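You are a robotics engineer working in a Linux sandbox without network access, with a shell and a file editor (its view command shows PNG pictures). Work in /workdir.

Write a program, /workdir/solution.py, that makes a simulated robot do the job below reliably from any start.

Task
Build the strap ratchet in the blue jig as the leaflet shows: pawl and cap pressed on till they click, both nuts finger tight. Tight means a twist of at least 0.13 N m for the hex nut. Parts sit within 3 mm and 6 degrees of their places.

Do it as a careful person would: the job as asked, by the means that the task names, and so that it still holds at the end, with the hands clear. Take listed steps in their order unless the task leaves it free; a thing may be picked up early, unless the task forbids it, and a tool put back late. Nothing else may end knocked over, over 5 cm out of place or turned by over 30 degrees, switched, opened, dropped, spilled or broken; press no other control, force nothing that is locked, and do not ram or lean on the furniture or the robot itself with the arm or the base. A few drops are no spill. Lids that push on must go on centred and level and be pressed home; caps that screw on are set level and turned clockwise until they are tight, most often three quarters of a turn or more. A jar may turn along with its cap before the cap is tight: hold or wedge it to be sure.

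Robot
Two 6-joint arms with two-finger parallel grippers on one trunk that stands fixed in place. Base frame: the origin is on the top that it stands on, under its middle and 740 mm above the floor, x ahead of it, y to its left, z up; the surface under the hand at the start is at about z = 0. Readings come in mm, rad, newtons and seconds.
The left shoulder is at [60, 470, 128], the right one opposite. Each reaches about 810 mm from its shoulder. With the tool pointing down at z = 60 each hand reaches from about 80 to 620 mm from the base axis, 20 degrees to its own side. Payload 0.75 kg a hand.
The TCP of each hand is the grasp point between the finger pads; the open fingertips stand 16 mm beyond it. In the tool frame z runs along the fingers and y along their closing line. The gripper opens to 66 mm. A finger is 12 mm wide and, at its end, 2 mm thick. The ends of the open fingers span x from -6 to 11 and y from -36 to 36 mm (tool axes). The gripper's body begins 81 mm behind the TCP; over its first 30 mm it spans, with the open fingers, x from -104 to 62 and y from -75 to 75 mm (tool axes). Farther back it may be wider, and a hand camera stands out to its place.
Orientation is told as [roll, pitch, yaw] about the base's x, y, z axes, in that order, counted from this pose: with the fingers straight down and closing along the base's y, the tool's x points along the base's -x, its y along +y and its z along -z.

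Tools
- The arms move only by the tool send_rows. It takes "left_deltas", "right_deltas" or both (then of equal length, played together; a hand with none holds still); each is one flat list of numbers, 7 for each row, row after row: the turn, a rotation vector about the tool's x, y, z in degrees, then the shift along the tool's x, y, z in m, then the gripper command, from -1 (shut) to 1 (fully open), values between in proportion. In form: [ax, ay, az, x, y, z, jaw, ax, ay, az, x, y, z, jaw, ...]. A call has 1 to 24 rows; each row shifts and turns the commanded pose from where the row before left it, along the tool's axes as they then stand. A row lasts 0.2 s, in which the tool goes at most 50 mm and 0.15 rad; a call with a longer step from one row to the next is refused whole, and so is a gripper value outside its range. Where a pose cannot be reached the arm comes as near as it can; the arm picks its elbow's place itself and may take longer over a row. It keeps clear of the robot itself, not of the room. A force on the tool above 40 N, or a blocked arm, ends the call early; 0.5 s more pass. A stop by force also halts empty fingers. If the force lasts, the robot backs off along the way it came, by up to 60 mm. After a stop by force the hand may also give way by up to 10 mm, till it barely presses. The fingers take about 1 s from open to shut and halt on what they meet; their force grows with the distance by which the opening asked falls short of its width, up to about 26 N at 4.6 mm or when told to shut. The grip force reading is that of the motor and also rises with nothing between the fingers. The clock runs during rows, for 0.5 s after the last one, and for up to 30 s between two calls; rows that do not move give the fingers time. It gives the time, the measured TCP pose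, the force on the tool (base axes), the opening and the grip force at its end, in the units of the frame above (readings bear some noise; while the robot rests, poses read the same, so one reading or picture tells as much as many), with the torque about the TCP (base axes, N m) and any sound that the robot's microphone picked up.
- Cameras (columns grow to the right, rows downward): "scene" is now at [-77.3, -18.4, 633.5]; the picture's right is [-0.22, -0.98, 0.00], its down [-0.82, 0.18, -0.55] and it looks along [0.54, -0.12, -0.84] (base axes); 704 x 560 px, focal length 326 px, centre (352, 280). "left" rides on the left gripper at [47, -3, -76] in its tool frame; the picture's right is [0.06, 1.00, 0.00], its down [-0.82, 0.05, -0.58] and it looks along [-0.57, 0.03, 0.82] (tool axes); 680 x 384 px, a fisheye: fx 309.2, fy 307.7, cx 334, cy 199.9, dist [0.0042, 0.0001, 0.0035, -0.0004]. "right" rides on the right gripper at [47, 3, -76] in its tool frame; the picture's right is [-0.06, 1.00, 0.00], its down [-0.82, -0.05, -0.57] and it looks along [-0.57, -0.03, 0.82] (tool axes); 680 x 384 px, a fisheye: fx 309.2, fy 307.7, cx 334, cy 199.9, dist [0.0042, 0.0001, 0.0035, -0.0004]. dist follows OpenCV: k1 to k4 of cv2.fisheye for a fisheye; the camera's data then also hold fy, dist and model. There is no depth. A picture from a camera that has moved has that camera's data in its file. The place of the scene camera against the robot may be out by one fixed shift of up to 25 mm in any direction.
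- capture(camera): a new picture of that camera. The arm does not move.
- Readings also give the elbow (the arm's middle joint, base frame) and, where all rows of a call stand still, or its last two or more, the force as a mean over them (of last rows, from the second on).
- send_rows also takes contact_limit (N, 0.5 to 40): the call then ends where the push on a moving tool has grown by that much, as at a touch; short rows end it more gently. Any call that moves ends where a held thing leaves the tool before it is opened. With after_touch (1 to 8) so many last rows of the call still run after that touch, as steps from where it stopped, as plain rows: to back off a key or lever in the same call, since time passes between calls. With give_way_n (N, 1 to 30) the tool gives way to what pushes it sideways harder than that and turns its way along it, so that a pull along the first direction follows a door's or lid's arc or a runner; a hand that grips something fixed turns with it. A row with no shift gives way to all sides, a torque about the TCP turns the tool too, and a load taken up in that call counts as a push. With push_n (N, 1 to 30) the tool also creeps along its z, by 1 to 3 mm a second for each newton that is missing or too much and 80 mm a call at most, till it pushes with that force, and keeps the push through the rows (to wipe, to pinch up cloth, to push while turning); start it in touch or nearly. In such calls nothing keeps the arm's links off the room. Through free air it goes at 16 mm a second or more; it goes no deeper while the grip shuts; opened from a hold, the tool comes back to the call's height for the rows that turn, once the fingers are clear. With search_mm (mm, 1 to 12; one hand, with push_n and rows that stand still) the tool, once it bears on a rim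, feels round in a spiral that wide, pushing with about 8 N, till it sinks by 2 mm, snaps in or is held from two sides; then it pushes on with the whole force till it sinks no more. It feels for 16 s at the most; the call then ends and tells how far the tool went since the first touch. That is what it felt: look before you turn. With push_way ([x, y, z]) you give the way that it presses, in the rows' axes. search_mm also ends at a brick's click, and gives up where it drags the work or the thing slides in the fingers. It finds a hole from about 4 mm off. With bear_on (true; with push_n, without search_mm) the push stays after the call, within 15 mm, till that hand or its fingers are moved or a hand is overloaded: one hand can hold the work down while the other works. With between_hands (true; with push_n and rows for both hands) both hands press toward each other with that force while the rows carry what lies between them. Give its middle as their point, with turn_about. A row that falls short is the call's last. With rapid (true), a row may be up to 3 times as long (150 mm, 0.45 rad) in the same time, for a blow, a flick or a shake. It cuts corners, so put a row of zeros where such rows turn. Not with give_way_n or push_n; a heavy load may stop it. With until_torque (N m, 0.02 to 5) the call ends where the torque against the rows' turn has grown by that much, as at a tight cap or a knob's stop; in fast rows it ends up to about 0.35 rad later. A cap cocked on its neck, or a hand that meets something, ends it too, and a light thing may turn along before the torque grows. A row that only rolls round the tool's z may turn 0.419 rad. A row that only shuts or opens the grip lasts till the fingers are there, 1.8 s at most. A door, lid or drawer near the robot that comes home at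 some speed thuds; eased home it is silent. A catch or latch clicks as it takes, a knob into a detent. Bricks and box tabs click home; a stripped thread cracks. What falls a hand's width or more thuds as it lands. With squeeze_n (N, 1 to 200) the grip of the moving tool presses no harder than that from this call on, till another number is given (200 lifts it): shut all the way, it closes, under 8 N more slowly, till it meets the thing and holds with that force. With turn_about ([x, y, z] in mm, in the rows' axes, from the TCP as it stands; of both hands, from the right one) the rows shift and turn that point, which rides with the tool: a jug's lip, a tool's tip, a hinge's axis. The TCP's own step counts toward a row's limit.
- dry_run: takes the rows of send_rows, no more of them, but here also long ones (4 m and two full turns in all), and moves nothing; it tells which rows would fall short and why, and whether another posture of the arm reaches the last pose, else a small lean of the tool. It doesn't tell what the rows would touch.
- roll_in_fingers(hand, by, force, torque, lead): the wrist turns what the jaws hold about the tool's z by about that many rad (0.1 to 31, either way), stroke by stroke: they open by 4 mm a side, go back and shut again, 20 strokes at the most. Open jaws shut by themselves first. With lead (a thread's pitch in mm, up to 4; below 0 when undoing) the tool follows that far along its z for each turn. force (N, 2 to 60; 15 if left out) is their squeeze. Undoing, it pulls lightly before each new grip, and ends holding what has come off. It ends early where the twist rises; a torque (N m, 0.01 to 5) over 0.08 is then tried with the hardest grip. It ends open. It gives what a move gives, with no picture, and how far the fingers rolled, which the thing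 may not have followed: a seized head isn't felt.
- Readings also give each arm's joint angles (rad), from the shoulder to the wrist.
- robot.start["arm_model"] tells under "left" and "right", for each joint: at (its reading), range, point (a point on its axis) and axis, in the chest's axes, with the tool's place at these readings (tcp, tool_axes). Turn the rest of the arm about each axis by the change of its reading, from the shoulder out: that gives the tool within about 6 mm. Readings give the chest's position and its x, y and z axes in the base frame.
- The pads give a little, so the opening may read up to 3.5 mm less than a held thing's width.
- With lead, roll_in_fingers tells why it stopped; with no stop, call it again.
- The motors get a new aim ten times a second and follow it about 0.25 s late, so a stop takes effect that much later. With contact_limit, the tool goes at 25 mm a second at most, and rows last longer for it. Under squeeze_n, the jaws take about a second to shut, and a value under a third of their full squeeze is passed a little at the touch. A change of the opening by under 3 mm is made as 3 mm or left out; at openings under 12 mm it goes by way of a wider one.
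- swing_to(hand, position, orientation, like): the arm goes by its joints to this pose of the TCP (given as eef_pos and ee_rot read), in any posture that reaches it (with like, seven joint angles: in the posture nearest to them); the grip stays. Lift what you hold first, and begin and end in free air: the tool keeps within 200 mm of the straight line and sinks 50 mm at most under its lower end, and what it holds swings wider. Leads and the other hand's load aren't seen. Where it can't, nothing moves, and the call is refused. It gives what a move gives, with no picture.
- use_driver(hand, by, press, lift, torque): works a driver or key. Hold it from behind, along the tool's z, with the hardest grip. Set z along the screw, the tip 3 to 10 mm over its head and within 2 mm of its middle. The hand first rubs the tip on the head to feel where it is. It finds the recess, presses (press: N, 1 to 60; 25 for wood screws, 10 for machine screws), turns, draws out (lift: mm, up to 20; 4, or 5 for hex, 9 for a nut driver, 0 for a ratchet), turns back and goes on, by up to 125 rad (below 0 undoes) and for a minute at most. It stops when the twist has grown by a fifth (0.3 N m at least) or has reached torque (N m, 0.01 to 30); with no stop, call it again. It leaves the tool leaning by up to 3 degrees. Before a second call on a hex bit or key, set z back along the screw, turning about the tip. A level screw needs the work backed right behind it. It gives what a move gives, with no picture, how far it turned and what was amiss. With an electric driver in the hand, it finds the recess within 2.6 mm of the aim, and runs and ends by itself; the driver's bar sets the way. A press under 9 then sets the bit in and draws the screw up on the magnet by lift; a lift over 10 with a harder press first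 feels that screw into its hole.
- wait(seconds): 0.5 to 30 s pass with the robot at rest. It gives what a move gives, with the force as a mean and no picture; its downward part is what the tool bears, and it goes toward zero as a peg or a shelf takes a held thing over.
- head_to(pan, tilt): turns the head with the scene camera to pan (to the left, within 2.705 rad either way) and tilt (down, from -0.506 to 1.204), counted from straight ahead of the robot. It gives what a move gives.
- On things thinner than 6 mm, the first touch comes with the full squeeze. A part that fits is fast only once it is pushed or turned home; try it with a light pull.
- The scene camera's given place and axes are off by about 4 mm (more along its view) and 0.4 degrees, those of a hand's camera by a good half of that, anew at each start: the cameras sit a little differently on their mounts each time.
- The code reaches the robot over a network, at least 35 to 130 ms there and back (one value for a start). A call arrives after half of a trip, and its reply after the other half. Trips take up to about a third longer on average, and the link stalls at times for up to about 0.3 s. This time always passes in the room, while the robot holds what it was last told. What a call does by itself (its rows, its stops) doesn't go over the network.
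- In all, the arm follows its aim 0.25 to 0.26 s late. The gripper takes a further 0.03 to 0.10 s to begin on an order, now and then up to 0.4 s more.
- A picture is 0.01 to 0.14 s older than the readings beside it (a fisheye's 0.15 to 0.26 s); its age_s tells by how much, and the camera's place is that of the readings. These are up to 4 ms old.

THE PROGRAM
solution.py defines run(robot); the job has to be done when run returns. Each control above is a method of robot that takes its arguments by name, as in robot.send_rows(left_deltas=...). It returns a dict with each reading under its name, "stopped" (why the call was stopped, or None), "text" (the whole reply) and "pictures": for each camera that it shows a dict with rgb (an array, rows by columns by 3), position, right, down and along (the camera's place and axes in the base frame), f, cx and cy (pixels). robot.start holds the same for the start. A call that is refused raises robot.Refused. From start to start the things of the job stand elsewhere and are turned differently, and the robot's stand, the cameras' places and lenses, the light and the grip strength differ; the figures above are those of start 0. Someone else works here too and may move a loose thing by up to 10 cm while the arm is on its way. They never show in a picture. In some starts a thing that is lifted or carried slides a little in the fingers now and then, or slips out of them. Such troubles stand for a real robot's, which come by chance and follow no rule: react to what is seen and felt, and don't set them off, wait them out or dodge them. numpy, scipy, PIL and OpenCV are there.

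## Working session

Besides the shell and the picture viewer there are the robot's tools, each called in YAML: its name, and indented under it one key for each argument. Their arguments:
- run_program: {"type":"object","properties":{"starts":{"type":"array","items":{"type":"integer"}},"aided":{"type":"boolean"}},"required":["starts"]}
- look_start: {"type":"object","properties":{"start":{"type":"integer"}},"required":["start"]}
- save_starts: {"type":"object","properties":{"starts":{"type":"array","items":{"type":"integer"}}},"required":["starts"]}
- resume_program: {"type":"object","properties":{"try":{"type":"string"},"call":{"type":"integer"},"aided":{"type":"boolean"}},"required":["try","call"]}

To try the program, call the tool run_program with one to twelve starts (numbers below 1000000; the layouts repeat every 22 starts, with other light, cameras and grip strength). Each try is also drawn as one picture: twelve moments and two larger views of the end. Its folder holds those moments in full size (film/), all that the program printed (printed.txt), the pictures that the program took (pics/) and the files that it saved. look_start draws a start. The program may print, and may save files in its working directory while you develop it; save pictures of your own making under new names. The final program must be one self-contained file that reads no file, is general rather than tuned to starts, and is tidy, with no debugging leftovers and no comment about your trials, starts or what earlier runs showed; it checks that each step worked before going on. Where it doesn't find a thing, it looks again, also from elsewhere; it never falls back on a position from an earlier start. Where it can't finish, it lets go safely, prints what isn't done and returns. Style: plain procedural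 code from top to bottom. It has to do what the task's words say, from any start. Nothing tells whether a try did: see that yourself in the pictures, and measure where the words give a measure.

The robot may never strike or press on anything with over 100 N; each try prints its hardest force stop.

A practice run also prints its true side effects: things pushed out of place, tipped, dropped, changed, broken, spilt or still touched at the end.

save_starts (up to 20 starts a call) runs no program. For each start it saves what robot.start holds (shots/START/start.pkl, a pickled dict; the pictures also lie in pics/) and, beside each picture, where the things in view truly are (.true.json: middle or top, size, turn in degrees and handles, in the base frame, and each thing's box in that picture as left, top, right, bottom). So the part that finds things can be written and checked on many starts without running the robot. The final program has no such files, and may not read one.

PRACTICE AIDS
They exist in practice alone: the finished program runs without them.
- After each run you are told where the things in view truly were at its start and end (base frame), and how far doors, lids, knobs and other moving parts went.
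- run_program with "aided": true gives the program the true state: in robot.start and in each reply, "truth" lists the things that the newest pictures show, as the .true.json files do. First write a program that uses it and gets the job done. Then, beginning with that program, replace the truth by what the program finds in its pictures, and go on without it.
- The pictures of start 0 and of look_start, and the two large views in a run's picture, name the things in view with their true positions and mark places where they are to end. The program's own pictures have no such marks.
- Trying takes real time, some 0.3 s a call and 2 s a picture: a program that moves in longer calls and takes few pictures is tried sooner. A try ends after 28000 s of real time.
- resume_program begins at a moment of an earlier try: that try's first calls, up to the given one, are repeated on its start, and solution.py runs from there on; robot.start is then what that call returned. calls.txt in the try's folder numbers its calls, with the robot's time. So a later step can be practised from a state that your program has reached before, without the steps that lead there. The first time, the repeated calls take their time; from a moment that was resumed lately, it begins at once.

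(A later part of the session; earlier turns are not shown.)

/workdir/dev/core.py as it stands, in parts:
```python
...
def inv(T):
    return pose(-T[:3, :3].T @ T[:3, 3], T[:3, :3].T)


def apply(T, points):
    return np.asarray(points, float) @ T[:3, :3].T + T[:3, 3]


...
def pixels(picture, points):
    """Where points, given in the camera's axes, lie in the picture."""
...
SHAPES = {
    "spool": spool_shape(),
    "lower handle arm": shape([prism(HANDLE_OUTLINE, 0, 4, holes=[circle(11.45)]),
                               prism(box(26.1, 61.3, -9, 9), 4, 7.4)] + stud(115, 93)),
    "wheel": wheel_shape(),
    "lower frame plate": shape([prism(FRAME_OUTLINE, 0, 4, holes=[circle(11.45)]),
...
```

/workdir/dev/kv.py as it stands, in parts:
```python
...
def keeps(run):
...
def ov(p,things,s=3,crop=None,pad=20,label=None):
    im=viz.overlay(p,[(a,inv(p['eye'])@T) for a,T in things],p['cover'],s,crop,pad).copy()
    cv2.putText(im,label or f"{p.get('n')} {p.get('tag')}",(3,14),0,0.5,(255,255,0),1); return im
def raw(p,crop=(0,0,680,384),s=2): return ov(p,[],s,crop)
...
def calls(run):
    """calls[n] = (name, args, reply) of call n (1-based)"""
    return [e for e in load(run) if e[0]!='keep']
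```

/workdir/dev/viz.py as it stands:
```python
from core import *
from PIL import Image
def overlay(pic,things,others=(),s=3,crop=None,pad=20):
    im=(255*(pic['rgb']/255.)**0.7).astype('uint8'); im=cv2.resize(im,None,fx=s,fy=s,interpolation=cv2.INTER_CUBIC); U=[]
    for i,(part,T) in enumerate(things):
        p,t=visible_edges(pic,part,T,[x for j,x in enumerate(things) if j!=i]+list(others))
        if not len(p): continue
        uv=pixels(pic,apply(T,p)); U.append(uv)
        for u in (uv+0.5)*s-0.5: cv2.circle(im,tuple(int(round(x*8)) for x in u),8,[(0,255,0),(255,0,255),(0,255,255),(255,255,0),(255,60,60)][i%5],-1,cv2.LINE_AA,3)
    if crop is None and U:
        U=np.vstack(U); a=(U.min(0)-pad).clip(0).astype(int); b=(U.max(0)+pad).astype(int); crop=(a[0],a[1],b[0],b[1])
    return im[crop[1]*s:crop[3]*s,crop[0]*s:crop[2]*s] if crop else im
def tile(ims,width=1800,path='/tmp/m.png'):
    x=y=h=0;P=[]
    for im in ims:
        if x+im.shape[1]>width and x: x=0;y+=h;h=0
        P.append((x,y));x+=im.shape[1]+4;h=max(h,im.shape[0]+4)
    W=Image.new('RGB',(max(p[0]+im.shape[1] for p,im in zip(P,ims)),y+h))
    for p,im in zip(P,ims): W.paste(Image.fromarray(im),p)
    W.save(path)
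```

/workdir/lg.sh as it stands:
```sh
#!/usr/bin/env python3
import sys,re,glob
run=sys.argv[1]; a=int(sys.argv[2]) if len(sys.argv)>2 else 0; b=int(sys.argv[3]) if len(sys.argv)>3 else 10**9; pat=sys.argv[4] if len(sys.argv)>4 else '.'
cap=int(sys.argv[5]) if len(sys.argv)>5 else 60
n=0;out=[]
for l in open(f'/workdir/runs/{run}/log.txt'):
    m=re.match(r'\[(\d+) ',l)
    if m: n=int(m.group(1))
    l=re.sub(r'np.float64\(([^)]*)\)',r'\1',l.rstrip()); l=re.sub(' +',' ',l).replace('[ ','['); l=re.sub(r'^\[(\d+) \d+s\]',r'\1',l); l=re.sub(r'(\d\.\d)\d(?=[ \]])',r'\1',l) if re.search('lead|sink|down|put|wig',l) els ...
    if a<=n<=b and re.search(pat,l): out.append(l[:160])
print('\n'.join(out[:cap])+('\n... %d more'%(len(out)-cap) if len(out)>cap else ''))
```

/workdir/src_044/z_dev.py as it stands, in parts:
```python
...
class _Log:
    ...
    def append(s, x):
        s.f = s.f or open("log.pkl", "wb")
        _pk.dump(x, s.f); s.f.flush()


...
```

```bash
cd /workdir && ./lg.sh 044_start33 660 680 . 30; cat > /tmp/v.py <<'E'
import sys; sys.path.insert(0,'/workdir/dev')
from kv import *
K=keeps('044_start33'); ims=[]
for n in (372,471,676):
    c=[p for p in K if p['n']==n and p['tag'].startswith('jig')][-1]; h=[p for p in K if p['n']==n and p['tag'].startswith('hand')][-1]
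    ims.append(raw(c,(150,0,530,300),2))
    c['cover']=c['cover']+[(SHAPES[h['name']],inv(c['eye'])@h['T'])]
    ims.append(ov(c,[(c['shape'],c['T'])],2,(150,0,530,300)))
viz.tile(ims,1540)
E
python3 /tmp/v.py
```

```text
660 closed 35.3 short -1.2
662 held found 0.97 [-0.36 0.25 0.46 -0.03 0.02 0. ] w 35.3 rounds 0
662 checkpoint held8
664 held found 0.97 [-0. -0. 0.05 0.14 0.07 -0.03] w 35.3 rounds 0
666 held found 0.97 [0.01 0.01 -0.03 0.07 -0.01 -0.01] w 35.3 rounds 0
666 jig found 0.72 [-0.42 0.85 -0.02 0. 0. 0.01]
666 mate found 0.00 [0. 0. -0. -0. 0. 0.]
667 lead 22 [-0.1 0.3 18.5 -0.8 0.7 0.0] pull [-3.1 -1.5 8. ]
668 lead 16 [0.0 -0.9 11.4 -1.3 1.2 0.2] pull [-2.3 -1.5 10.2]
669 sink [0.2 -0.3 9.5 -1.4 1.2 0.1] pull [-2.8 -1.3 8.1]
670 sink [0.4 0.1 5.7 -1.3 1.2 0.1] pull [-3.3 -1.1 7.9]
671 sink [0.8 -0.2 1.3 -1.4 1.1 0.1] pull [-3. -0.7 8.2]
672 sink [1.3 -0.1 0.9 -1.2 0.7 0.3] pull [-3.2 -0.3 5.2]
673 sink [1.4 -0.1 0.7 -1.1 0.5 0.2] pull [-3.1 -0.3 2.5]
674 sink [1.5 -0.0 0.7 -1.0 0.4 0.2] pull [-3.2 -0.2 -0. ]
675 sink [1.8 -0.1 0.2 -0.8 0.0 0.3 ] pull [-3.1 0.1 -2.3]
676 held found 0.98 [0.04 0.01 -0.12 -0.11 -0.37 -0.07] w 35.3 rounds 0
676 jig found 0.43 [-0.3 1.12 -0.09 0. 0. 0.23]
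676 TROUBLE the jig is not where it was
679 held found 0.98 [-0.01 -0.01 0.06 -0.24 0.34 0.05] w 35.3 rounds 0
```

View /tmp/m.png

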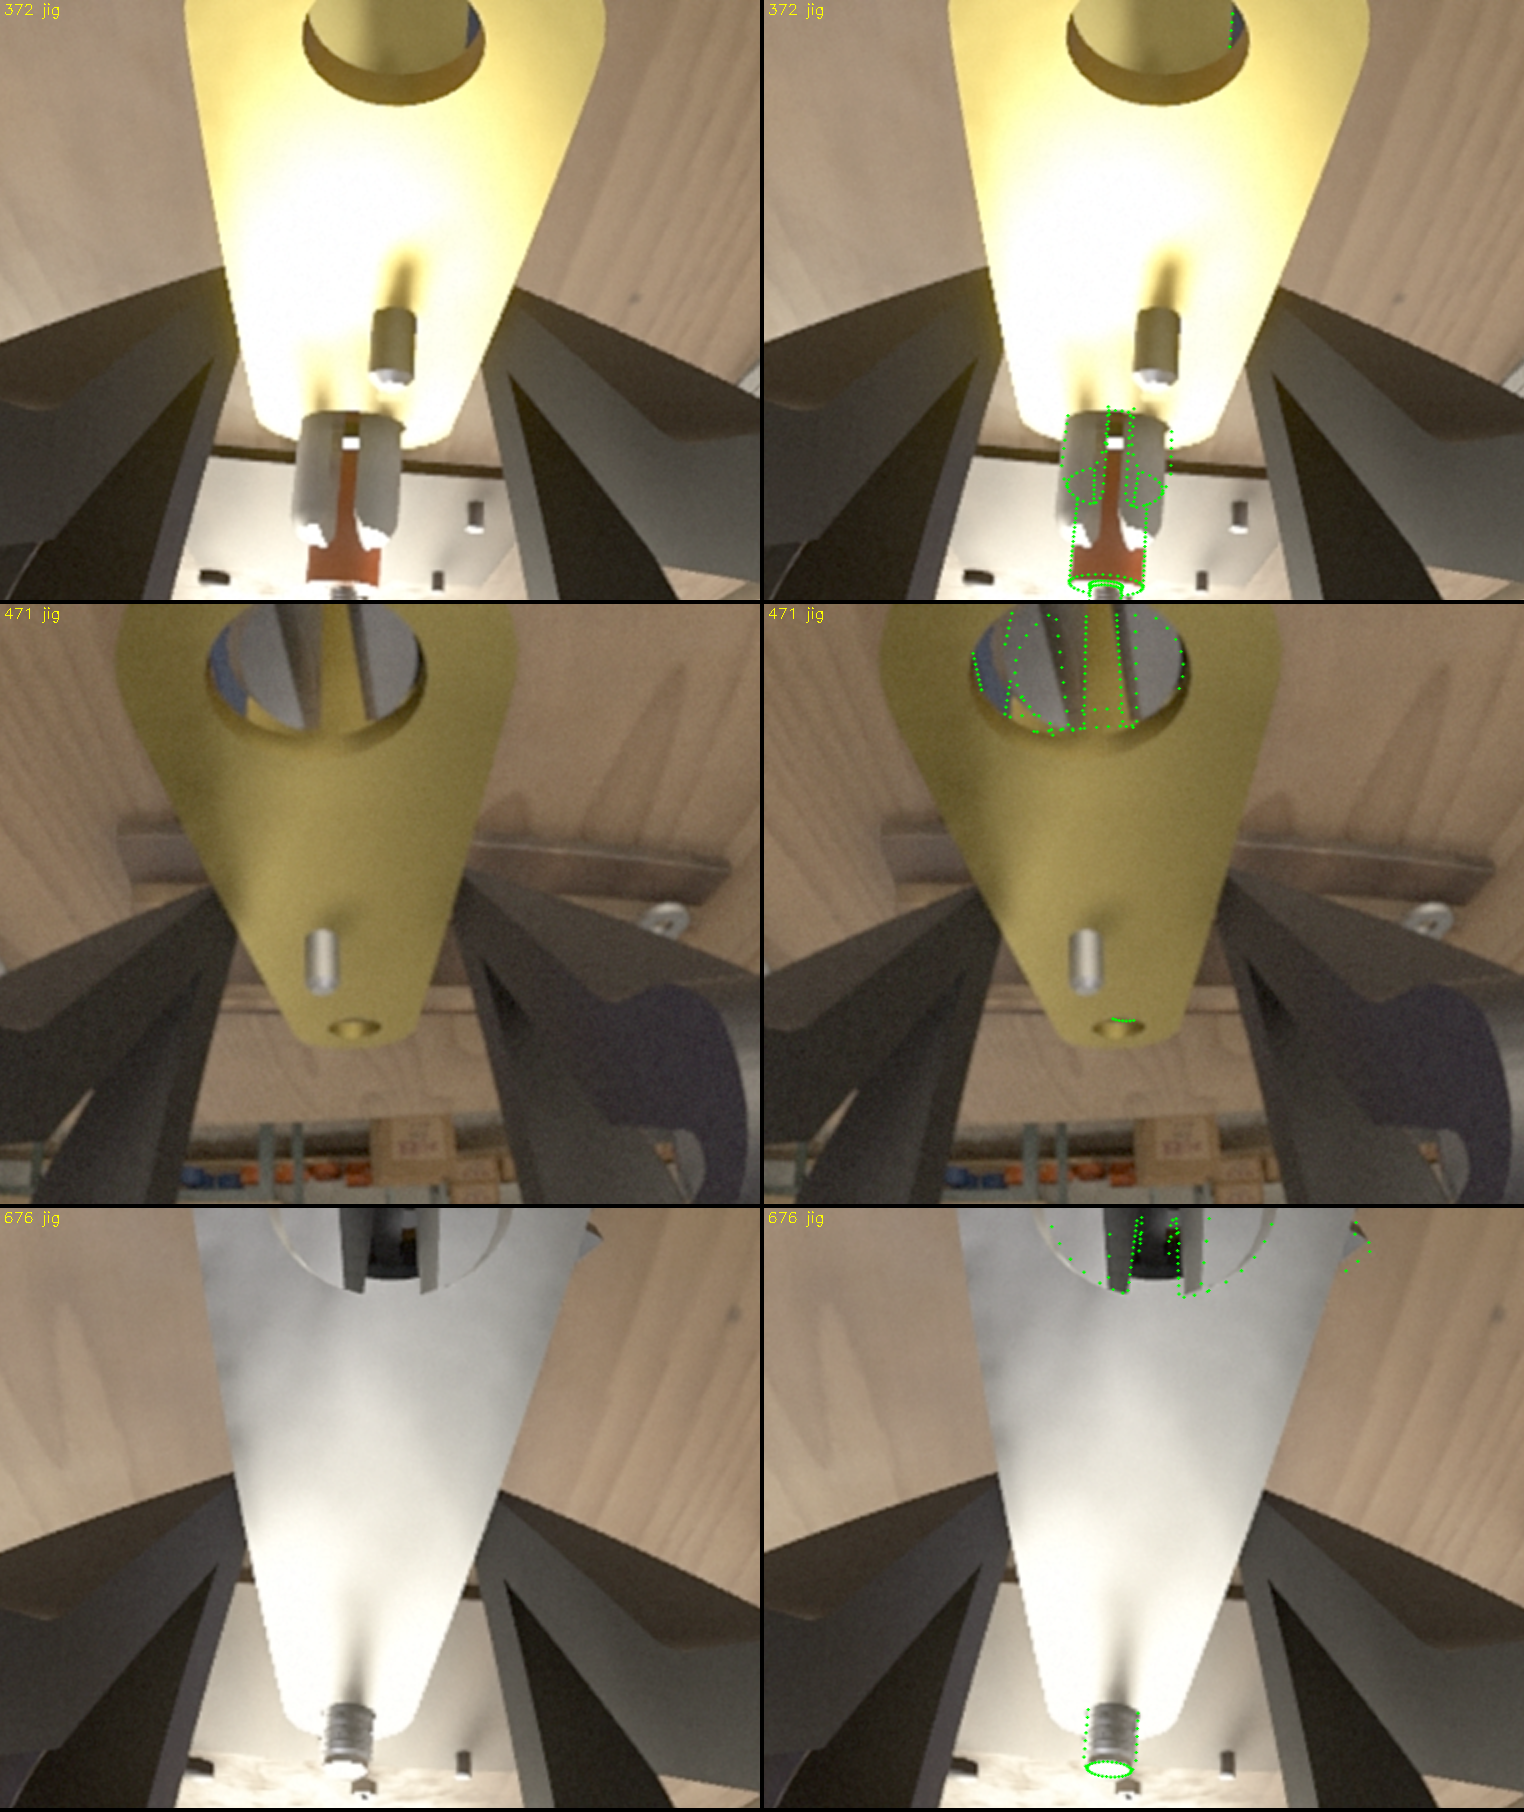

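```bash
cd /workdir && ./lg.sh 044_start35 430 480 '=====|put|held|TROUBLE|SLID|seen|closed|!!|sweep|hint|down' 40; echo; ./lg.sh 044_start35 590 660 . 85
```

```text
432 ===== pawl stops 0 left from [243. 3. 7.] tilt 0 lean -0 turn 135 to [354. 102. 94.] [-0.89 0.62 1.16 0. 1.36 -1.66]
437 seen pawl found 0.94 tilt 0 [1.05 -1.72 -1.02 0. -0. 0.33]
438 down [1.3 0.9 3.1] lag -3.1
439 down [0.8 0.5 -0.0] lag -3.1
440 closed 16.9 short -0.0
442 held found 0.92 [0.39 0.14 0.26 0.58 -0.74 -0.14] w 16.9 rounds 0
442 checkpoint held10
 !! 443 send_rows stopped in row 8 (left hand): the held thing left the tool; the commanded pose is now the measured one []
443 TROUBLE the pawl slipped out of the fingers
458 sweep 3 unseen 0 missing ['pawl']
460 hint pawl 0.89 [150.43 127.95 4.19] near 0.98/90 0.00/0 0.00/0 0.99/90 0.43/90 0.97/90 0.69/90
462 ===== pawl stops 2 left from [150. 127. 4.] tilt 90 lean 90 turn -126 to [150. -42. 16.] [-1.39 0.86 1.06 -0. 1.22 0.1 ]
465 seen pawl found 0.90 tilt 90 [0.81 0.76 0.61 0.65 0.9 -0.04]
466 down [-0.1 -0.4 7.7] lag 1.9
467 down [-0.0 -0.6 7.6] lag 6.8
468 down [-0.0 -0.9 7.5] lag 11.8
468 closed 31.0 short 7.6
468 TROUBLE the fingers missed the pawl
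479 sweep 3 unseen 2 missing ['pawl']

592 jig found 0.81 [-0.2 -0.61 1.73 0. 0. -0.13]
592 built pawl [0.97 0.97 0.97 0.97] [0.92 0.49 0.82 0.37 0.21 -0.06]
592 paint 0.9757709251101322
594 down [-1.3 -0.1 3.8 ] lag -3.0
595 down [-0.4 0.1 0.1] lag -2.8
596 push 12 [0.63 -0.27 1.52] [-3.4 3. 14.6]
 SOUND 597 heard snap
597 push 19 [1.46 -0.39 0.63] [3.6 -3.5 24.3] snap
601 jig found 0.83 [0.49 -0.4 0.93 0. 0. -0.36]
601 built pawl [0.96 0.96 0.96 0.96] [0.88 0.06 0.19 0.42 0.19 -0.27]
601 paint 0.9757709251101322
601 checkpoint built11
601 ===== nut stops 0 right from [546. -221. 9.] tilt 0 lean -0 turn 0 to [349. -68. 102.] [0.95 0.7 1. -0. 1.43 -0.1 ]
605 seen nut found 0.90 tilt 0 [2.88 0.59 -4.85 0. -0. -0.97]
606 down [1.6 -2.2 3.1] lag -3.4
607 down [-0.1 -0.0 -0.9] lag -4.3
608 sink [0.1 -0.0 -2.5 0.3 0.3 -0.1] pull [-0.9 2.7 3.4]
609 sink [0.1 -0.0 -3.8 0.3 0.4 -0.1] pull [-0.9 2.7 2.2]
610 sink [0.1 -0.0 -3.9 0.3 0.4 -0.1] pull [-0.9 2.7 -0.2]
611 sink [0.1 -0. -3.9 0.3 0.3 -0.1] pull [-0.9 2.7 -2.7]
613 closed 18.0 short -0.9
615 held found 0.72 [0.28 -0.14 0.22 -0.45 -0.46 1.79] w 18.0 rounds 0
615 checkpoint held11
617 held found 0.76 [-0.13 0.03 0.62 -0.33 -0.01 -0.85] w 18.0 rounds 0
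619 held found 0.79 [0.3 0.19 1.18 0.04 2.43 0.69] w 18.0 rounds 0
619 jig found 0.84 [0.58 -0.3 0.53 0. 0. -0.1 ]
619 mate found 0.97 [0.08 -0.37 0.08 -0.01 -0.09 -0. ]
620 again [1.51 -2.89 19.52 -0.26 0.35 -0.2 ] pull [-2.9 0.5 3.9]
621 lead 18 [1.2 -1.5 16.4 -0.1 0.6 -0.2] pull [-4.6 0.3 1.8]
622 lead 18 [0.8 -0.7 16.5 0.3 0.7 -0.1] pull [-5.6 0. 1.8]
623 lead 18 [0.1 -0.2 16.2 0.4 0.8 -0.0] pull [-5.9 0. 2. ]
624 lead 14 [-2.5 1.0 12.5 0.8 1.7 0.3] pull [-3.9 1.6 3.3]
625 held found 0.70 [0.22 0.06 -0.49 -0.15 -2.97 0.93] w 18.0 rounds 0
625 jig found 0.71 [0.78 -1.1 -0.26 0. 0. -0.12]
625 mate found 0.92 [-0.19 0.3 0. 0.01 -0. -0.29]
625 put 0 [-1.8 0.0 13.8 1.0 -1.2 -0.2] pull [-3.9 1.6 3.3]
626 again [1.03 -3.12 19.27 -0.3 -0.16 0.07] pull [-2.8 1.2 4.1]
627 lead 18 [-0.3 -0.5 17.8 0.0 0.4 0.0] pull [-2.9 1.7 4.3]
628 lead 15 [-0.6 0.3 15.5 0.5 0.6 -0.3] pull [-2.4 2.1 4.1]
629 lead 13 [-0.8 0.1 13.9 0.5 0.8 -0.3] pull [-1.8 2.7 3.3]
630 lead 11 [-0.8 0.1 13.8 0.5 0.8 -0.2] pull [-1.2 3.4 0.9]
631 lead 11 [0.3 -0.1 13.9 0.5 0.9 0.1] pull [-1.6 3.1 -1.8]
632 lead 11 [0.5 -0.1 13.8 0.5 0.9 0.2] pull [-1.9 2.8 -4.2]
634 wiggle [0.7 -0.3 13.8 0.5 0.9 0.1] pull [-2.2 2.7 -3.2]
636 wiggle [1.1 -0.9 13.5 0.7 0.6 0.1] pull [-2.9 2.7 -2.8]
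637 sink [1.2 -1.0 13.5 0.7 0.6 0.1] pull [-3. 2.7 -4.8]
638 sink [1.2 -1.0 13.5 0.7 0.6 0.1] pull [-3. 2.7 -6.7]
639 held found 0.72 [0.48 -0.08 -0.19 0.56 -2.03 0.53] w 18.0 rounds 0
639 jig found 0.88 [-0.25 0.26 0.14 0. 0. -0.02]
639 mate found 0.93 [-0.1 -0.23 -0.04 0.01 0.05 0.21]
639 put 1 [-0.8 -0.2 13.4 0.2 -1.4 -0.6] pull [-3. 2.7 -6.7]
640 again [0.26 -1.61 17.77 -0.23 0.23 -0.12] pull [-1.2 1. 5.6]
641 lead 18 [0.2 -1.5 17.7 -0.2 0.1 -0.1] pull [-2.5 1.5 5.6]
642 lead 18 [-0.9 0.4 16.6 0.4 0.7 -0.2 ] pull [-1.7 2. 6.8]
643 lead 18 [-0.6 0.5 16.5 0.4 0.7 0.1] pull [-1. 2.3 6.8]
644 lead 18 [0.1 -0.3 16. 0.1 0.4 0.1] pull [-1.3 2.4 7.3]
645 lead 13 [0.0 -0.1 14.3 0.2 0.4 0.1] pull [-1.4 2.6 4.1]
646 lead 12 [-0.0 -0.2 14.3 0.3 0.4 -0. ] pull [-1.6 2.9 1.5]
647 lead 12 [0.0 -0.2 14.2 0.3 0.4 -0. ] pull [-1.7 3. -0.9]
648 lead 12 [0.1 -0.2 14.2 0.4 0.4 -0.0] pull [-2. 3.1 -3.4]
650 wiggle [0.7 0.0 13.5 0.5 0.7 -0.2] pull [-2.1 2.3 -2.2]
651 sink [0.7 0.0 13.4 0.5 0.7 -0.2] pull [-2.1 2.3 -4.1]
652 sink [0.8 0.0 13.4 0.4 0.7 -0.2] pull [-2.1 2.2 -6.1]
654 wiggle [0.7 0.1 13.0 0.5 0.4 -0.4] pull [-2. 2.3 -4.8]
655 sink [0.7 0.1 12.9 0.4 0.4 -0.4] pull [-2. 2.3 -6.7]
656 held found 0.67 [0.69 0.04 -0.5 0.27 -2.33 0.64] w 18.0 rounds 0
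656 jig found 0.88 [-0.16 -0.04 -0.02 0. 0. -0.03]
656 mate found 0.96 [-0.26 -0.01 -0.05 -0.04 0.07 0.19]
656 put 2 [-0.8 -0.1 13.7 0.2 -1.8 -1.2] pull [-2. 2.3 -6.7]
657 again [0.03 -2.92 18.83 -0.45 0.24 -0.2 ] pull [-2.2 1.8 4.5]
658 lead 18 [0.2 -0.4 17.5 0.3 0.2 -0.1] pull [-2.6 1.9 4.9]
659 lead 15 [0.2 -0.2 17.4 0.4 0.4 0.1] pull [-2.9 1.8 2.5]
660 lead 15 [0.5 -0.2 17.4 0.4 0.4 0.1] pull [-3.3 1.5 0. ]
```

```bash
cd /workdir && cat > dev/stat3.py <<'E'
"""nut puts: heights per attempt, first stroke"""
import sys,re,glob
for g in sys.argv[1:]:
  for d in sorted(glob.glob(f'/workdir/runs/{g}*')):
    L=open(d+'/log.txt').read().split('=====')
    for blk in L[1:]:
        m=re.match(r' nut stops 0 (\w+) .* to \[(.*?)\]',blk)
        if not m or 'put 0' not in blk: continue
        puts=[[float(x) for x in p.split()] for p in re.findall(r'put \d \[(.*?)\]',blk)]
        st=re.findall(r'stroke (\w+) q5 (\S+) .* height (\S+)',blk)
        print(d[-7:],m.group(1)[0],m.group(2).split()[2],' '.join('%.1f/%.1f/%.0f'%(p[2],(p[0]**2+p[1]**2)**.5,(p[3]**2+p[4]**2)**.5) for p in puts),'|',' '.join(s[2]+('' if s[0]=='True' else '*') for s in st))
E
python3 dev/stat3.py 041 044; ./lg.sh 044_start35 660 720 '=====|put|held|TROUBLE|closed|wiggle' 40
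```

```text
start24 r 104. 12.9/0.6/2 | 12.2 9.2 7.8 6.5 5.0 3.6 2.1 0.2*
start24 l 96. 11.4/0.7/1 | 10.7 9.0 7.7 6.1 4.6 3.6 2.2 0.8*
start30 r 104. 12.9/0.2/0 | 12.4 9.2 7.5 5.9 4.8 3.4 2.3 0.9*
start30 r 96. 11.2/0.4/1 | 10.5 9.0 7.8 6.5 4.6 3.5 2.0 1.2* 1.6*
start37 r 104. 11.8/1.1/1 | 10.8 8.6 7.0 5.5 4.1 2.8 1.3 1.1*
start37 l 96. 12.5/0.5/1 | 11.8 8.8 7.1 6.1 4.8 3.5 2.1 1.2*
_start2 r 105. 12.5/0.4/1 | 11.7 9.3 7.8 6.3 4.9 3.4 2.4 1.4*
_start2 l 97. 12.6/0.8/1 | 11.6 9.1 7.9 6.2 5.0 3.4 2.0 0.9* 1.3*
start22 r 103. 13.1/0.5/2 | 12.3 8.7 7.3 5.8 4.4 2.6 1.7 1.2*
start22 r 95. 12.6/0.9/2 | 11.9 8.7 7.5 5.9 4.8 3.6 1.9 0.5*
start25 r 103. 13.0/0.8/1 | 12.2 9.5 7.9 6.4 4.7 3.4 1.7 0.6*
start25 l 95. 12.1/0.3/1 | 11.4 9.2 8.1 6.7 5.1 3.5 2.4 0.7*
start26 r 104. 13.2/0.4/1 | 12.5 9.0 7.8 6.1 4.8 2.7 1.9 0.8* 1.2*
start26 l 96. 12.8/0.6/0 | 12.0 9.9 8.5 6.8 5.6 4.3 2.7 1.3*
start31 r 104. 11.8/0.4/0 | 11.1 9.1 7.7 6.3 5.2 3.2 2.0 1.4*
start31 l 96. 11.7/0.2/0 | 11.0 8.9 7.5 6.1 4.9 3.3 2.1 1.7*
start32 r 105. 14.0/0.9/1 13.5/0.4/2 13.2/0.4/2 | 12.5 9.4 8.0 6.6 5.1 3.4 2.5 1.4*
start32 l 97. 11.6/0.7/0 | 10.9 8.8 7.4 6.1 4.7 3.2 1.9 1.0*
start33 r 104. 11.8/0.4/1 | 10.9 8.1 7.1 5.3 3.8 1.9 1.3 -0.1*
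start33 l 96. 11.9/0.4/1 | 11.1 9.0 7.7 6.2 4.8 3.6 2.0 0.7* 1.5*
start35 r 102. 13.9/1.8/2 13.4/0.9/1 13.7/0.8/2 16.1/2.1/4 13.8/0.9/2 13.7/0.8/2 | 
start35 r 102. 13.5/1.0/2 13.1/0.6/2 | 12.3 8.9 8.0 6.6 4.8 3.3 2.2 0.8*
start35 l 94. 11.2/0.4/1 | 10.5 8.9 7.8 6.2 4.8 3.5 2.2 0.8*
start36 r 106. 12.7/0.4/2 | 12.0 9.1 7.7 5.8 4.9 3.8 1.8 0.5*
start36 l 98. 13.2/1.2/0 | 12.5 9.3 8.0 6.9 5.4 3.7 2.3 1.4*
start38 r 104. 13.8/1.0/1 12.9/0.5/2 | 12.2 8.9 8.0 5.7 4.6 2.9 1.8 0.8* 3.2* 1.4* 3.6*
start38 l 96. 11.8/0.7/1 | 11.0 9.4 7.9 6.4 5.1 3.5 2.3 0.4*
663 wiggle [1.1 0.2 17.0 0.7 0.3 -0.2] pull [-3.7 0.6 -2.7]
665 wiggle [1.0 0.2 16.9 0.8 0.2 -0.1] pull [-3.6 0.7 -2.9]
666 held found 0.83 [-0.35 -0.01 0.99 0.76 3.73 -3.76] w 18.0 rounds 1
666 put 3 [2.0 -0.5 16.0 0.2 3.8 3.6] pull [-3.6 0.7 -2.9]
672 held found 0.70 [0.42 -0.03 -1.12 -0.56 -2.52 0.24] w 18.0 rounds 0
672 put 4 [-0.5 -0.7 13.7 0.6 -1.6 -0.1] pull [-3.5 3.3 3.8]
683 wiggle [-0.1 -0.3 12.9 0.4 0.5 -0.0] pull [-1.8 2.7 -6. ]
684 held found 0.68 [-0.21 -0.16 -0.2 0.64 -2.66 0.56] w 18.0 rounds 0
684 put 5 [-0.7 -0.4 13.6 -0.2 -2.1 -0.7] pull [-1.8 2.7 -6. ]
684 TROUBLE the nut does not go onto its seat
689 held found 0.75 [-0.25 0.16 0.97 0.25 3.9 -0.34] w 18.0 rounds 0
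699 ===== nut stops 0 right from [235. -34. 6.] tilt 0 lean -0 turn 0 to [349. -67. 102.] [0.95 0.7 1. -0. 1.43 -0.1 ]
706 closed 18.0 short -2.2
708 held found 0.86 [0.51 -0.08 0.31 0.29 -1.62 -0.01] w 18.0 rounds 0
708 checkpoint held11
710 held found 0.76 [-0.02 0.13 -0.03 -0.04 -0.16 0.12] w 18.0 rounds 0
712 held found 0.68 [-0.13 -0.02 -0.04 -0.06 0.67 -0.09] w 18.0 rounds 0
716 held found 0.65 [1.32 -0.12 -1.28 -0.31 -4.1 -0.09] w 18.0 rounds 0
716 put 0 [-0.6 -0.7 13.4 0.5 -1.6 0.4] pull [-1.4 0.6 2.4]
```

```bash
cd /workdir && ./lg.sh 044_start38 566 660 'nut|stroke|TROUBLE|tighten|built|down' 70
```

```text
567 stroke True q5 2.59 w 18.0 tq 0.02 height 2.9 tips 5.8 lag -3.5
570 nut 0.91 [-0.2 0.1 0.35] to tool [0.05 -0.4 14.91] yaw 1
570 down [0.1 -0.3 -0.3] lag -5.3
572 stroke True q5 2.59 w 18.0 tq 0.0 height 1.8 tips 5.5 lag -5.4
575 nut 0.95 [-0.28 0.09 0.12] to tool [-0.24 -0.19 14.17] yaw 1
575 down [0.2 -0.0 -1.1] lag -6.4
577 stroke False q5 1.41 w 18.3 tq -0.15 height 0.8 tips 4.8 lag 0.0
580 nut 0.88 [1.09 -0.72 -0.51] to tool [-3.54 -1.11 16.7 ] yaw 2
582 down [1.8 0.9 12.3 ] lag 7.8
583 TROUBLE the fingers missed the nut
590 built nut [0.57 0.34 0.3 0.34] [0.01 0.4 -0.65 -0.02 -0. 0.77]
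592 built nut [0.45 0.45 0.37 0.42] [0.27 0.42 0.12 0.01 0.04 0.37]
593 nut 0.54 [0.11 -0.35 1.81] to tool [2.63 0.81 104.49] yaw -20
594 down [-0.0 -0.1 5.4] lag 1.0
595 down [0.6 0.1 -0.4] lag 0.0
597 stroke False q5 0.37 w 18.3 tq -0.12 height 3.2 tips 4.6 lag 0.0
600 nut 0.81 [0.58 0.78 -1.7 ] to tool [-1.65 0.63 16.81] yaw 1
602 down [1.2 2.9 12.4] lag 8.0
603 TROUBLE the fingers missed the nut
610 built nut [0.47 0.48 0.39 0.34] [0.07 0.34 -0.39 -0.05 0.02 -0.08]
612 built nut [0.48 0.34 0.37 0.39] [0.16 0.24 -0.15 -0.03 0.02 0.55]
613 nut 0.42 [0.02 -0.26 -0.22] to tool [0.16 0.47 106.43] yaw -21
614 down [1.9 -0.0 4.7 ] lag 0.2
615 down [-0.9 -0.3 -1.3] lag -1.2
617 stroke False q5 0.40 w 18.3 tq 0.0 height 1.4 tips 3.5 lag 0.0
620 nut 0.77 [-0.1 0.32 0.03] to tool [-3.15 0.52 13.94] yaw 4
622 down [2.1 2.9 12.5] lag 8.1
623 TROUBLE the fingers missed the nut
630 built nut [0.52 0.42 0.27 0.51] [0.13 0.27 -0.48 -0.07 0.04 -0.23]
632 built nut [0.56 0.41 0.45 0.42] [0.17 0.23 0.04 -0.03 0.02 -0.12]
633 nut 0.60 [-0.04 -0.15 2.17] to tool [1.97 2.05 102.61] yaw -21
634 down [1.7 0.1 5.2] lag 0.7
635 down [-0.4 0.6 -1.8] lag -1.4
637 stroke False q5 0.40 w 18.3 tq -0.04 height 3.6 tips 3.5 lag 0.0
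640 nut 0.82 [0.24 0.43 -2.27] to tool [-2.66 0.7 15.83] yaw 2
642 down [-4.9 -2.7 2.4] lag -2.9
643 down [-1.2 -1.3 2.4] lag -0.5
644 down [0.7 0.6 2.4] lag 2.0
645 down [0.8 0.7 2.4] lag 4.4
646 down [0.8 0.5 0.4 ] lag 4.8
649 tighten friction 0.0 [0. 0.43 0.44] w 18.3
652 checkpoint built12
654 ===== nut stops 1 right from [349. -215. 7.] tilt 0 lean 10 turn -60 to [195. 0. 0.] [1.37 0.83 1.15 -0.17 1.22 -1.19]
656 seen nut found 0.85 tilt 0 [-0.32 -0.39 1.54 -0. -0. 1.2 ]
657 down [0.9 0.6 5.3] lag -0.5
658 down [-0.4 -0.0 0.5] lag -0.3
```

```bash
cd /workdir && cat > /tmp/v.py <<'E'
import sys; sys.path.insert(0,'/workdir/dev')
from kv import *
K=keeps('044_start38'); ims=[]; C=calls('044_start38')
for c in K:
    if 560<c['n']<645 and c['tag']=='nut':
        u=pixels(c,apply(inv(c['eye']),apply(c['T'],(0,0,6)))).astype(int); box=(u[0]-70,u[1]-60,u[0]+70,u[1]+60)
        ims.append(np.vstack([raw(c,box,2),ov(c,[(SHAPES['nut'],c['T'])],2,box)]))
viz.tile(ims,1420)
print([(n,C[n][2]['right_width']) for n in range(575,645) if C[n][0]=='send_rows' and C[n][2]['right_width']<25])
E
python3 /tmp/v.py
```

```text
[(576, 18.0), (577, 18.3), (583, 0.0), (584, 0.0), (585, 0.0), (596, 18.0), (597, 18.3), (603, 0.0), (604, 0.0), (605, 0.0), (616, 18.0), (617, 18.3), (623, 0.0), (624, 0.0), (625, 0.0), (636, 18.0), (637, 18.3)]
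```

View /tmp/m.png

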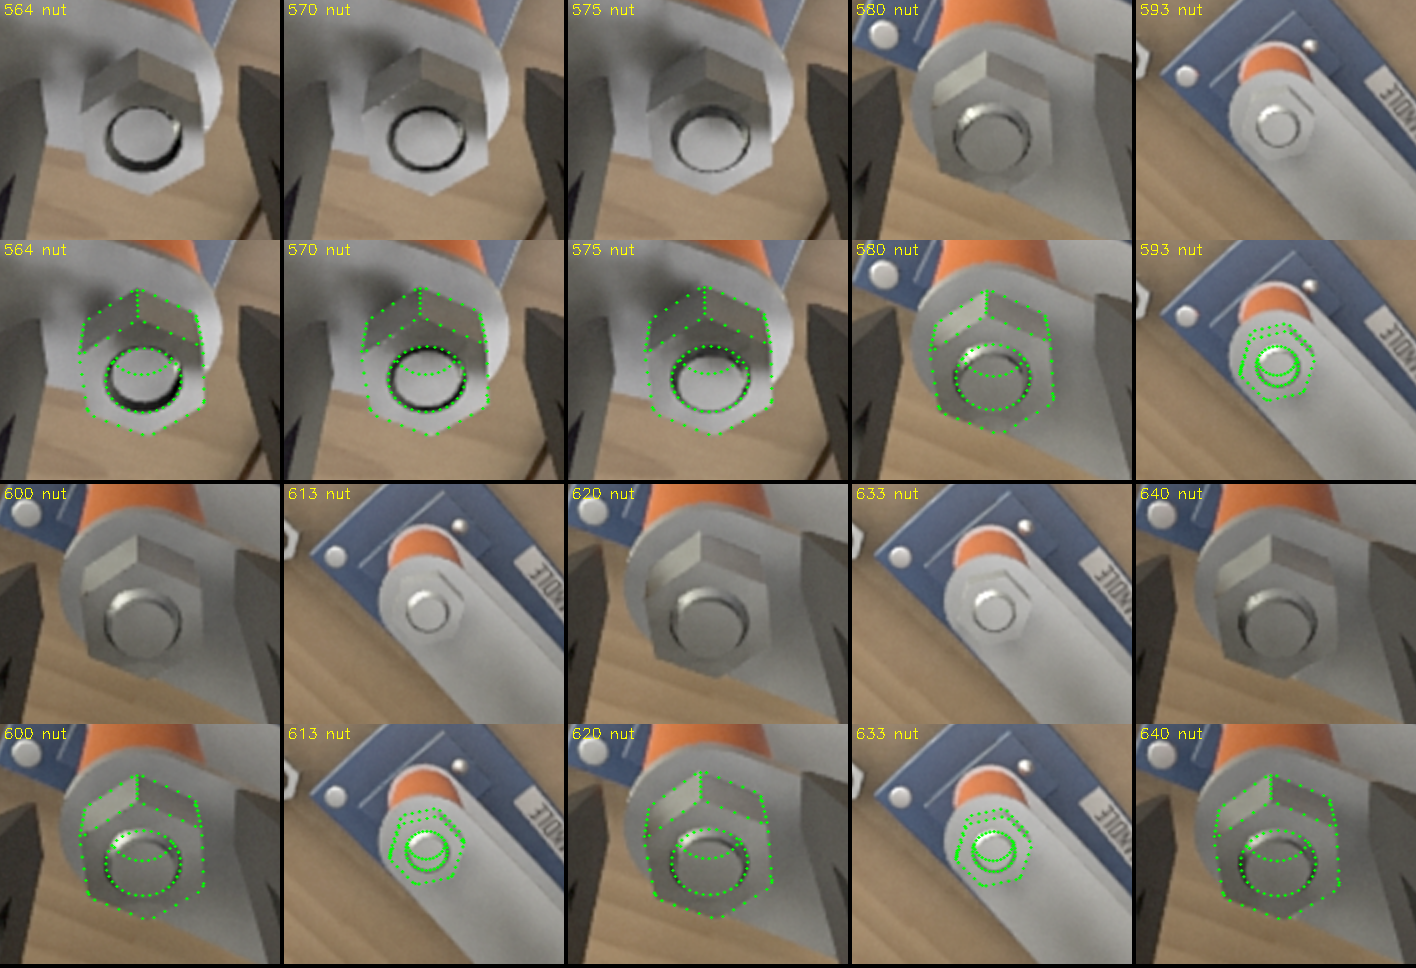

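```bash
cd /workdir && ./lg.sh 044_start36 186 215 . 24; echo; ./lg.sh 044_start2 305 345 'lead|sink|put|built|MISP|=====|jig|held|seen|closed' 40; echo;  ./lg.sh 044_start32 462 540 'put|=====|built|lead|sink|wigg' 60
```

```text
186 ===== wheel stops 0 left from [126. 1. 5.] tilt 0 lean -0 turn -167 to [352. 104. 32.] [-0.9 0.69 1.28 0. 1.17 0.44]
191 seen wheel found 0.97 tilt 0 [0.48 -2.54 -2.68 -0. -0. -0.18]
192 down [0.6 -0.1 3.2] lag -3.0
193 down [0.4 -0.2 0.0] lag -3.0
194 sink [0.0 -0.5 0.0 -0.0 -0.2 -0.0] pull [-0.9 -1. 0.5]
195 sink [0.0 -0.7 0.0 -0.0 -0.1 0.1] pull [-1. -0.9 -2. ]
197 closed 0.0 short 0.0
197 TROUBLE the fingers missed the wheel
203 sweep 1 unseen 32 missing [] wheel 0.90
207 ===== wheel stops 0 left from [135. -75. 1.] tilt 0 lean 10 turn -167 to [352. 104. 32.] [-0.87 0.59 1.44 -0.09 0.95 0.52]
209 seen wheel found 0.95 tilt 0 [0.29 -3.43 0.58 0. -0. -0.25]
210 down [0.2 -0.4 3.7] lag -2.9
211 down [-0.0 0.5 0.0] lag -2.8
212 sink [0.4 0.0 0.0 0.0 -0.2 -0.0] pull [-0.1 -1.2 0.3]
213 sink [0.4 -0.1 0.0 0.0 -0.2 0.0] pull [-0.3 -1.1 -2.2]
215 closed 45.9 short 0.1

306 held found 0.98 [-0.02 0.01 0.07 -0.1 -0.07 0.03] w 36.2 rounds 0
306 jig found 0.87 [-0.04 0.13 0.03 0. 0. 0.26]
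307 lead 26 [0.6 -0.5 26.1 0.5 -0.3 -0.1 ] pull [-2.1 -1.6 2.1]
308 lead 25 [0.3 -0.1 23.8 0.8 -0.5 -0.1] pull [-2.4 -2. 3.2]
309 lead 21 [0.1 0.2 19.7 1.2 -0.8 0.3] pull [-1.9 -2. 4.6]
310 lead 17 [-0.1 0.9 17.0 1.6 -1.0 -0.0] pull [-1.1 -1.9 4.5]
311 sink [-0.8 0.2 12.8 1.4 -0.9 -0.1] pull [-1.8 -1.2 1.7]
312 sink [-0.9 0.2 9.6 1.4 -0.8 -0.1] pull [-1.8 -1.2 2.2]
313 sink [-0.8 0.3 5.0 1.4 -0.8 -0.1 ] pull [-1.6 -1.2 2.8]
314 sink [-1.2 0.0 2.1 1.4 -0.9 -0.0] pull [-2. -0.8 1.6]
315 sink [-0.9 -0.3 0.0 1.3 -0.8 -0.0] pull [-2.3 -1.1 -0.1]
316 held found 0.98 [0.01 0.01 0.05 -0.12 -0.9 -0.01] w 36.2 rounds 0
316 jig found 0.80 [0.72 0.31 -0.09 0. 0. 0.21]
316 put 0 [-0.2 -0.1 0.8 1.2 0.1 0.0] pull [-2.3 -1.1 -0.1]
321 jig found 0.83 [0.41 -0.34 0.17 0. 0. 0.2 ]
321 built upper frame plate [0.99 0.99 0.99 0.98] [-0.19 -0.1 0.74 -0.14 0.13 -0.29]
323 jig found 0.90 [0.45 0.39 -0.03 0. 0. 0.16]
323 built upper frame plate [0.55 0.65 0.57 0.56] [3.36 2. 8.19 0.27 -1.65 0.57]
323 MISPLACED upper frame plate
323 ===== upper frame plate stops 0 left from [344. 97. 108.] tilt 0 lean -0 turn 180 to [346. 46. 93.] [-0.93 0.65 1.15 0. 1.34 0.66]
325 seen upper frame plate found 0.95 tilt 0 [-4.05 -1.6 -7.44 -0. -0. -0.64]
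328 closed 36.4 short 0.0
330 held found 0.99 [-0.18 0.19 0.63 -0.16 -4.8 0.03] w 36.4 rounds 0
330 checkpoint held6
332 held found 0.96 [0. 0.01 -0.02 -0.01 0.01 -0.01] w 36.4 rounds 0
334 held found 0.96 [0.02 -0.01 -0.02 0.1 0.02 0.01] w 36.4 rounds 0
334 jig found 0.89 [0.11 -0.15 0.3 0. 0. 0.2 ]
335 lead 26 [0.6 -1.1 25.1 1.0 -0.6 0.4] pull [-2.9 -1.8 1.8]
336 lead 25 [0.4 -0.1 24.8 1.1 -0.5 0.2] pull [-2.9 -2.3 2.1]
337 lead 22 [-0.4 1.7 21.3 1.8 -0.6 -0.1] pull [-1.3 -1.8 3.2]
338 lead 19 [-1.0 1.1 19.4 1.7 -0.6 -0.2] pull [-0.3 -0.8 2.4]
339 lead 17 [-0.1 -0.1 16.7 1.5 -1.1 -0.0] pull [-0.4 -0.7 2.7]
340 sink [-0.1 -0.3 10.8 1.5 -1.3 -0.0] pull [-0.7 -0.7 1.7]
341 sink [-0.3 -0.2 6.2 1.5 -1.3 -0. ] pull [-0.6 -0.5 2.3]
342 sink [0.0 -0.0 1.7 1.5 -1.4 0.0] pull [-0.4 -0.8 2.7]
343 sink [-0.2 -0.4 0.3 1.4 -1.3 0.0] pull [-0.7 -0.6 0.8]
344 held found 0.94 [0.03 0. -0.05 -0.15 -0.09 0.01] w 36.4 rounds 0
344 jig found 0.79 [0.89 -0.12 0.51 0. 0. 0.14]
344 put 0 [0.5 -0.3 0.2 1.2 -1.2 0.0] pull [-0.7 -0.6 0.8]

474 lead 22 [0.9 1.0 12.8 -0.9 1.0 -0.1] pull [-2.7 -1.3 6.1]
475 lead 22 [-0.4 0.4 12.8 -1.2 1.4 -0.2] pull [-2.8 -1.6 6.2]
476 sink [-0.0 0.5 12.7 -1.1 1.3 -0.1] pull [-3. -1.3 3.3]
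477 sink [0.6 0.7 12.7 -1.1 1. -0.1] pull [-3.2 -0.7 0.3]
478 sink [0.6 0.7 12.5 -1.0 0.6 -0.1] pull [-3.2 -0.8 -2.6]
479 sink [0.7 0.8 12.2 -0.8 0.3 -0.1] pull [-3.2 -0.8 -5.1]
480 put 0 [1.2 0.2 9.2 -0.8 -2.5 0.2] pull [-3.2 -0.8 -5.1]
483 sink [0.0 0.3 3.2 -1.0 -1.9 0.4] pull [-3.8 -1.8 -0.4]
484 sink [0.1 0.3 2.7 -0.8 -2.4 0.4] pull [-3.8 -1.9 -4.4]
485 sink [0.2 0.4 2.4 -0.7 -2.8 0.5] pull [-3.9 -1.9 -8.4]
486 put 1 [1.5 0.5 -2.0 -0.7 -8.2 0.1] pull [-3.9 -1.9 -8.4]
488 lead 22 [0.9 1.3 14.8 2.0 -6.3 0.0] pull [-4.2 -1.3 12.4]
489 lead 22 [-0.7 -0.3 17.1 1.6 -5.9 0.1] pull [-3.9 -2. 10.1]
490 lead 22 [0.0 -0.1 17.6 1.7 -6.0 -0.0] pull [-3.8 -1.9 9.8]
491 lead 15 [-0.4 -0.8 0.2 1.0 -5.0 -0.0] pull [-2.9 -2.5 7.2]
492 put 2 [0.8 0.0 2.9 0.8 -7.6 0.8] pull [-2.9 -2.5 7.2]
494 lead 22 [0.1 -0.1 10.7 2.6 -7.6 0.0] pull [-2.4 -1.8 9.7]
495 sink [0.2 0.9 7.4 2.5 -7.5 0.0] pull [-2.6 -1.4 9.1]
496 sink [-0.1 0.5 -5.2 2.2 -6.8 -0.0] pull [-2.3 -1.5 18.4]
497 put 3 [-0.4 0.0 0.3 2.0 -0.3 0.2 ] pull [-2.3 -1.5 18.4]
502 built upper handle arm [0.99 0.99 0.99 0.98] [0.24 -0.19 -0.65 0.08 -0.3 0.21]
502 checkpoint built9
502 ===== cap stops 0 right from [545. -395. 8.] tilt 0 lean 10 turn -105 to [300. -49. 106.] [1.13 0.6 1.18 -0.16 1.3 -1.97]
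520 lead 12 [-0.5 -0.8 11.8 0.2 -1.2 0.2] pull [4.6 0.5 -1.1]
521 lead 12 [-0.7 -0.3 12.1 0.8 -1.2 0.1] pull [5.2 -0.1 -1.7]
522 lead 12 [-0.8 -0.0 12.2 1.0 -1.3 0.2] pull [5.5 -0.8 -2.5]
524 wiggle [-0.9 -0.7 11.7 1.2 -1.6 0.2] pull [6.2 -0.8 -2.4]
526 wiggle [-0.5 0.2 11.3 1.2 -1.7 0.4] pull [5.2 -0.7 -2.6]
527 put 0 [-0.6 -0.2 13.6 0.7 -1.4 0.2 ] pull [5.2 -0.7 -2.6]
529 lead 12 [-1.0 -1.0 12.5 1.0 -1.3 0.3] pull [7.1 -0.5 -1.8]
530 lead 12 [-1.0 -0.2 12.5 1.5 -1.3 0.1] pull [7.6 -1.3 -2.8]
531 lead 12 [-0.6 -0.7 8.1 1.3 -2.2 0.2] pull [8.5 -1.9 0.5]
532 lead 12 [-0.6 -0.7 8.0 1.3 -2.2 0.2] pull [9.2 -2.3 1.3]
533 lead 12 [0.2 0.0 8.1 1.6 -2.3 0.0] pull [9.1 -2.1 1.9]
534 lead 6 [0.2 0.0 6.8 1.5 -2.5 -0.0] pull [9. -1.9 0.7]
535 lead 4 [0.3 -0. 6.3 1.5 -2.6 -0.1] pull [9. -1.5 -1.3]
536 lead 4 [0.2 0.6 5.3 1.6 -2.7 0. ] pull [8.4 -1.5 -2.8]
537 sink [0.0 1.1 4.7 1.8 -2.5 -0.2] pull [8. -1.8 -6.2]
538 sink [-0.1 1.9 2.2 2.0 -2.4 -0.2] pull [7.3 -2. -7.7]
539 sink [-0.3 2.4 2.2 2.2 -2.4 -0.1] pull [7. -2.3 -9.7]
540 sink [-0.3 2.9 1.7 2.4 -2.3 -0.1] pull [6.5 -2.4 -11.2]
```

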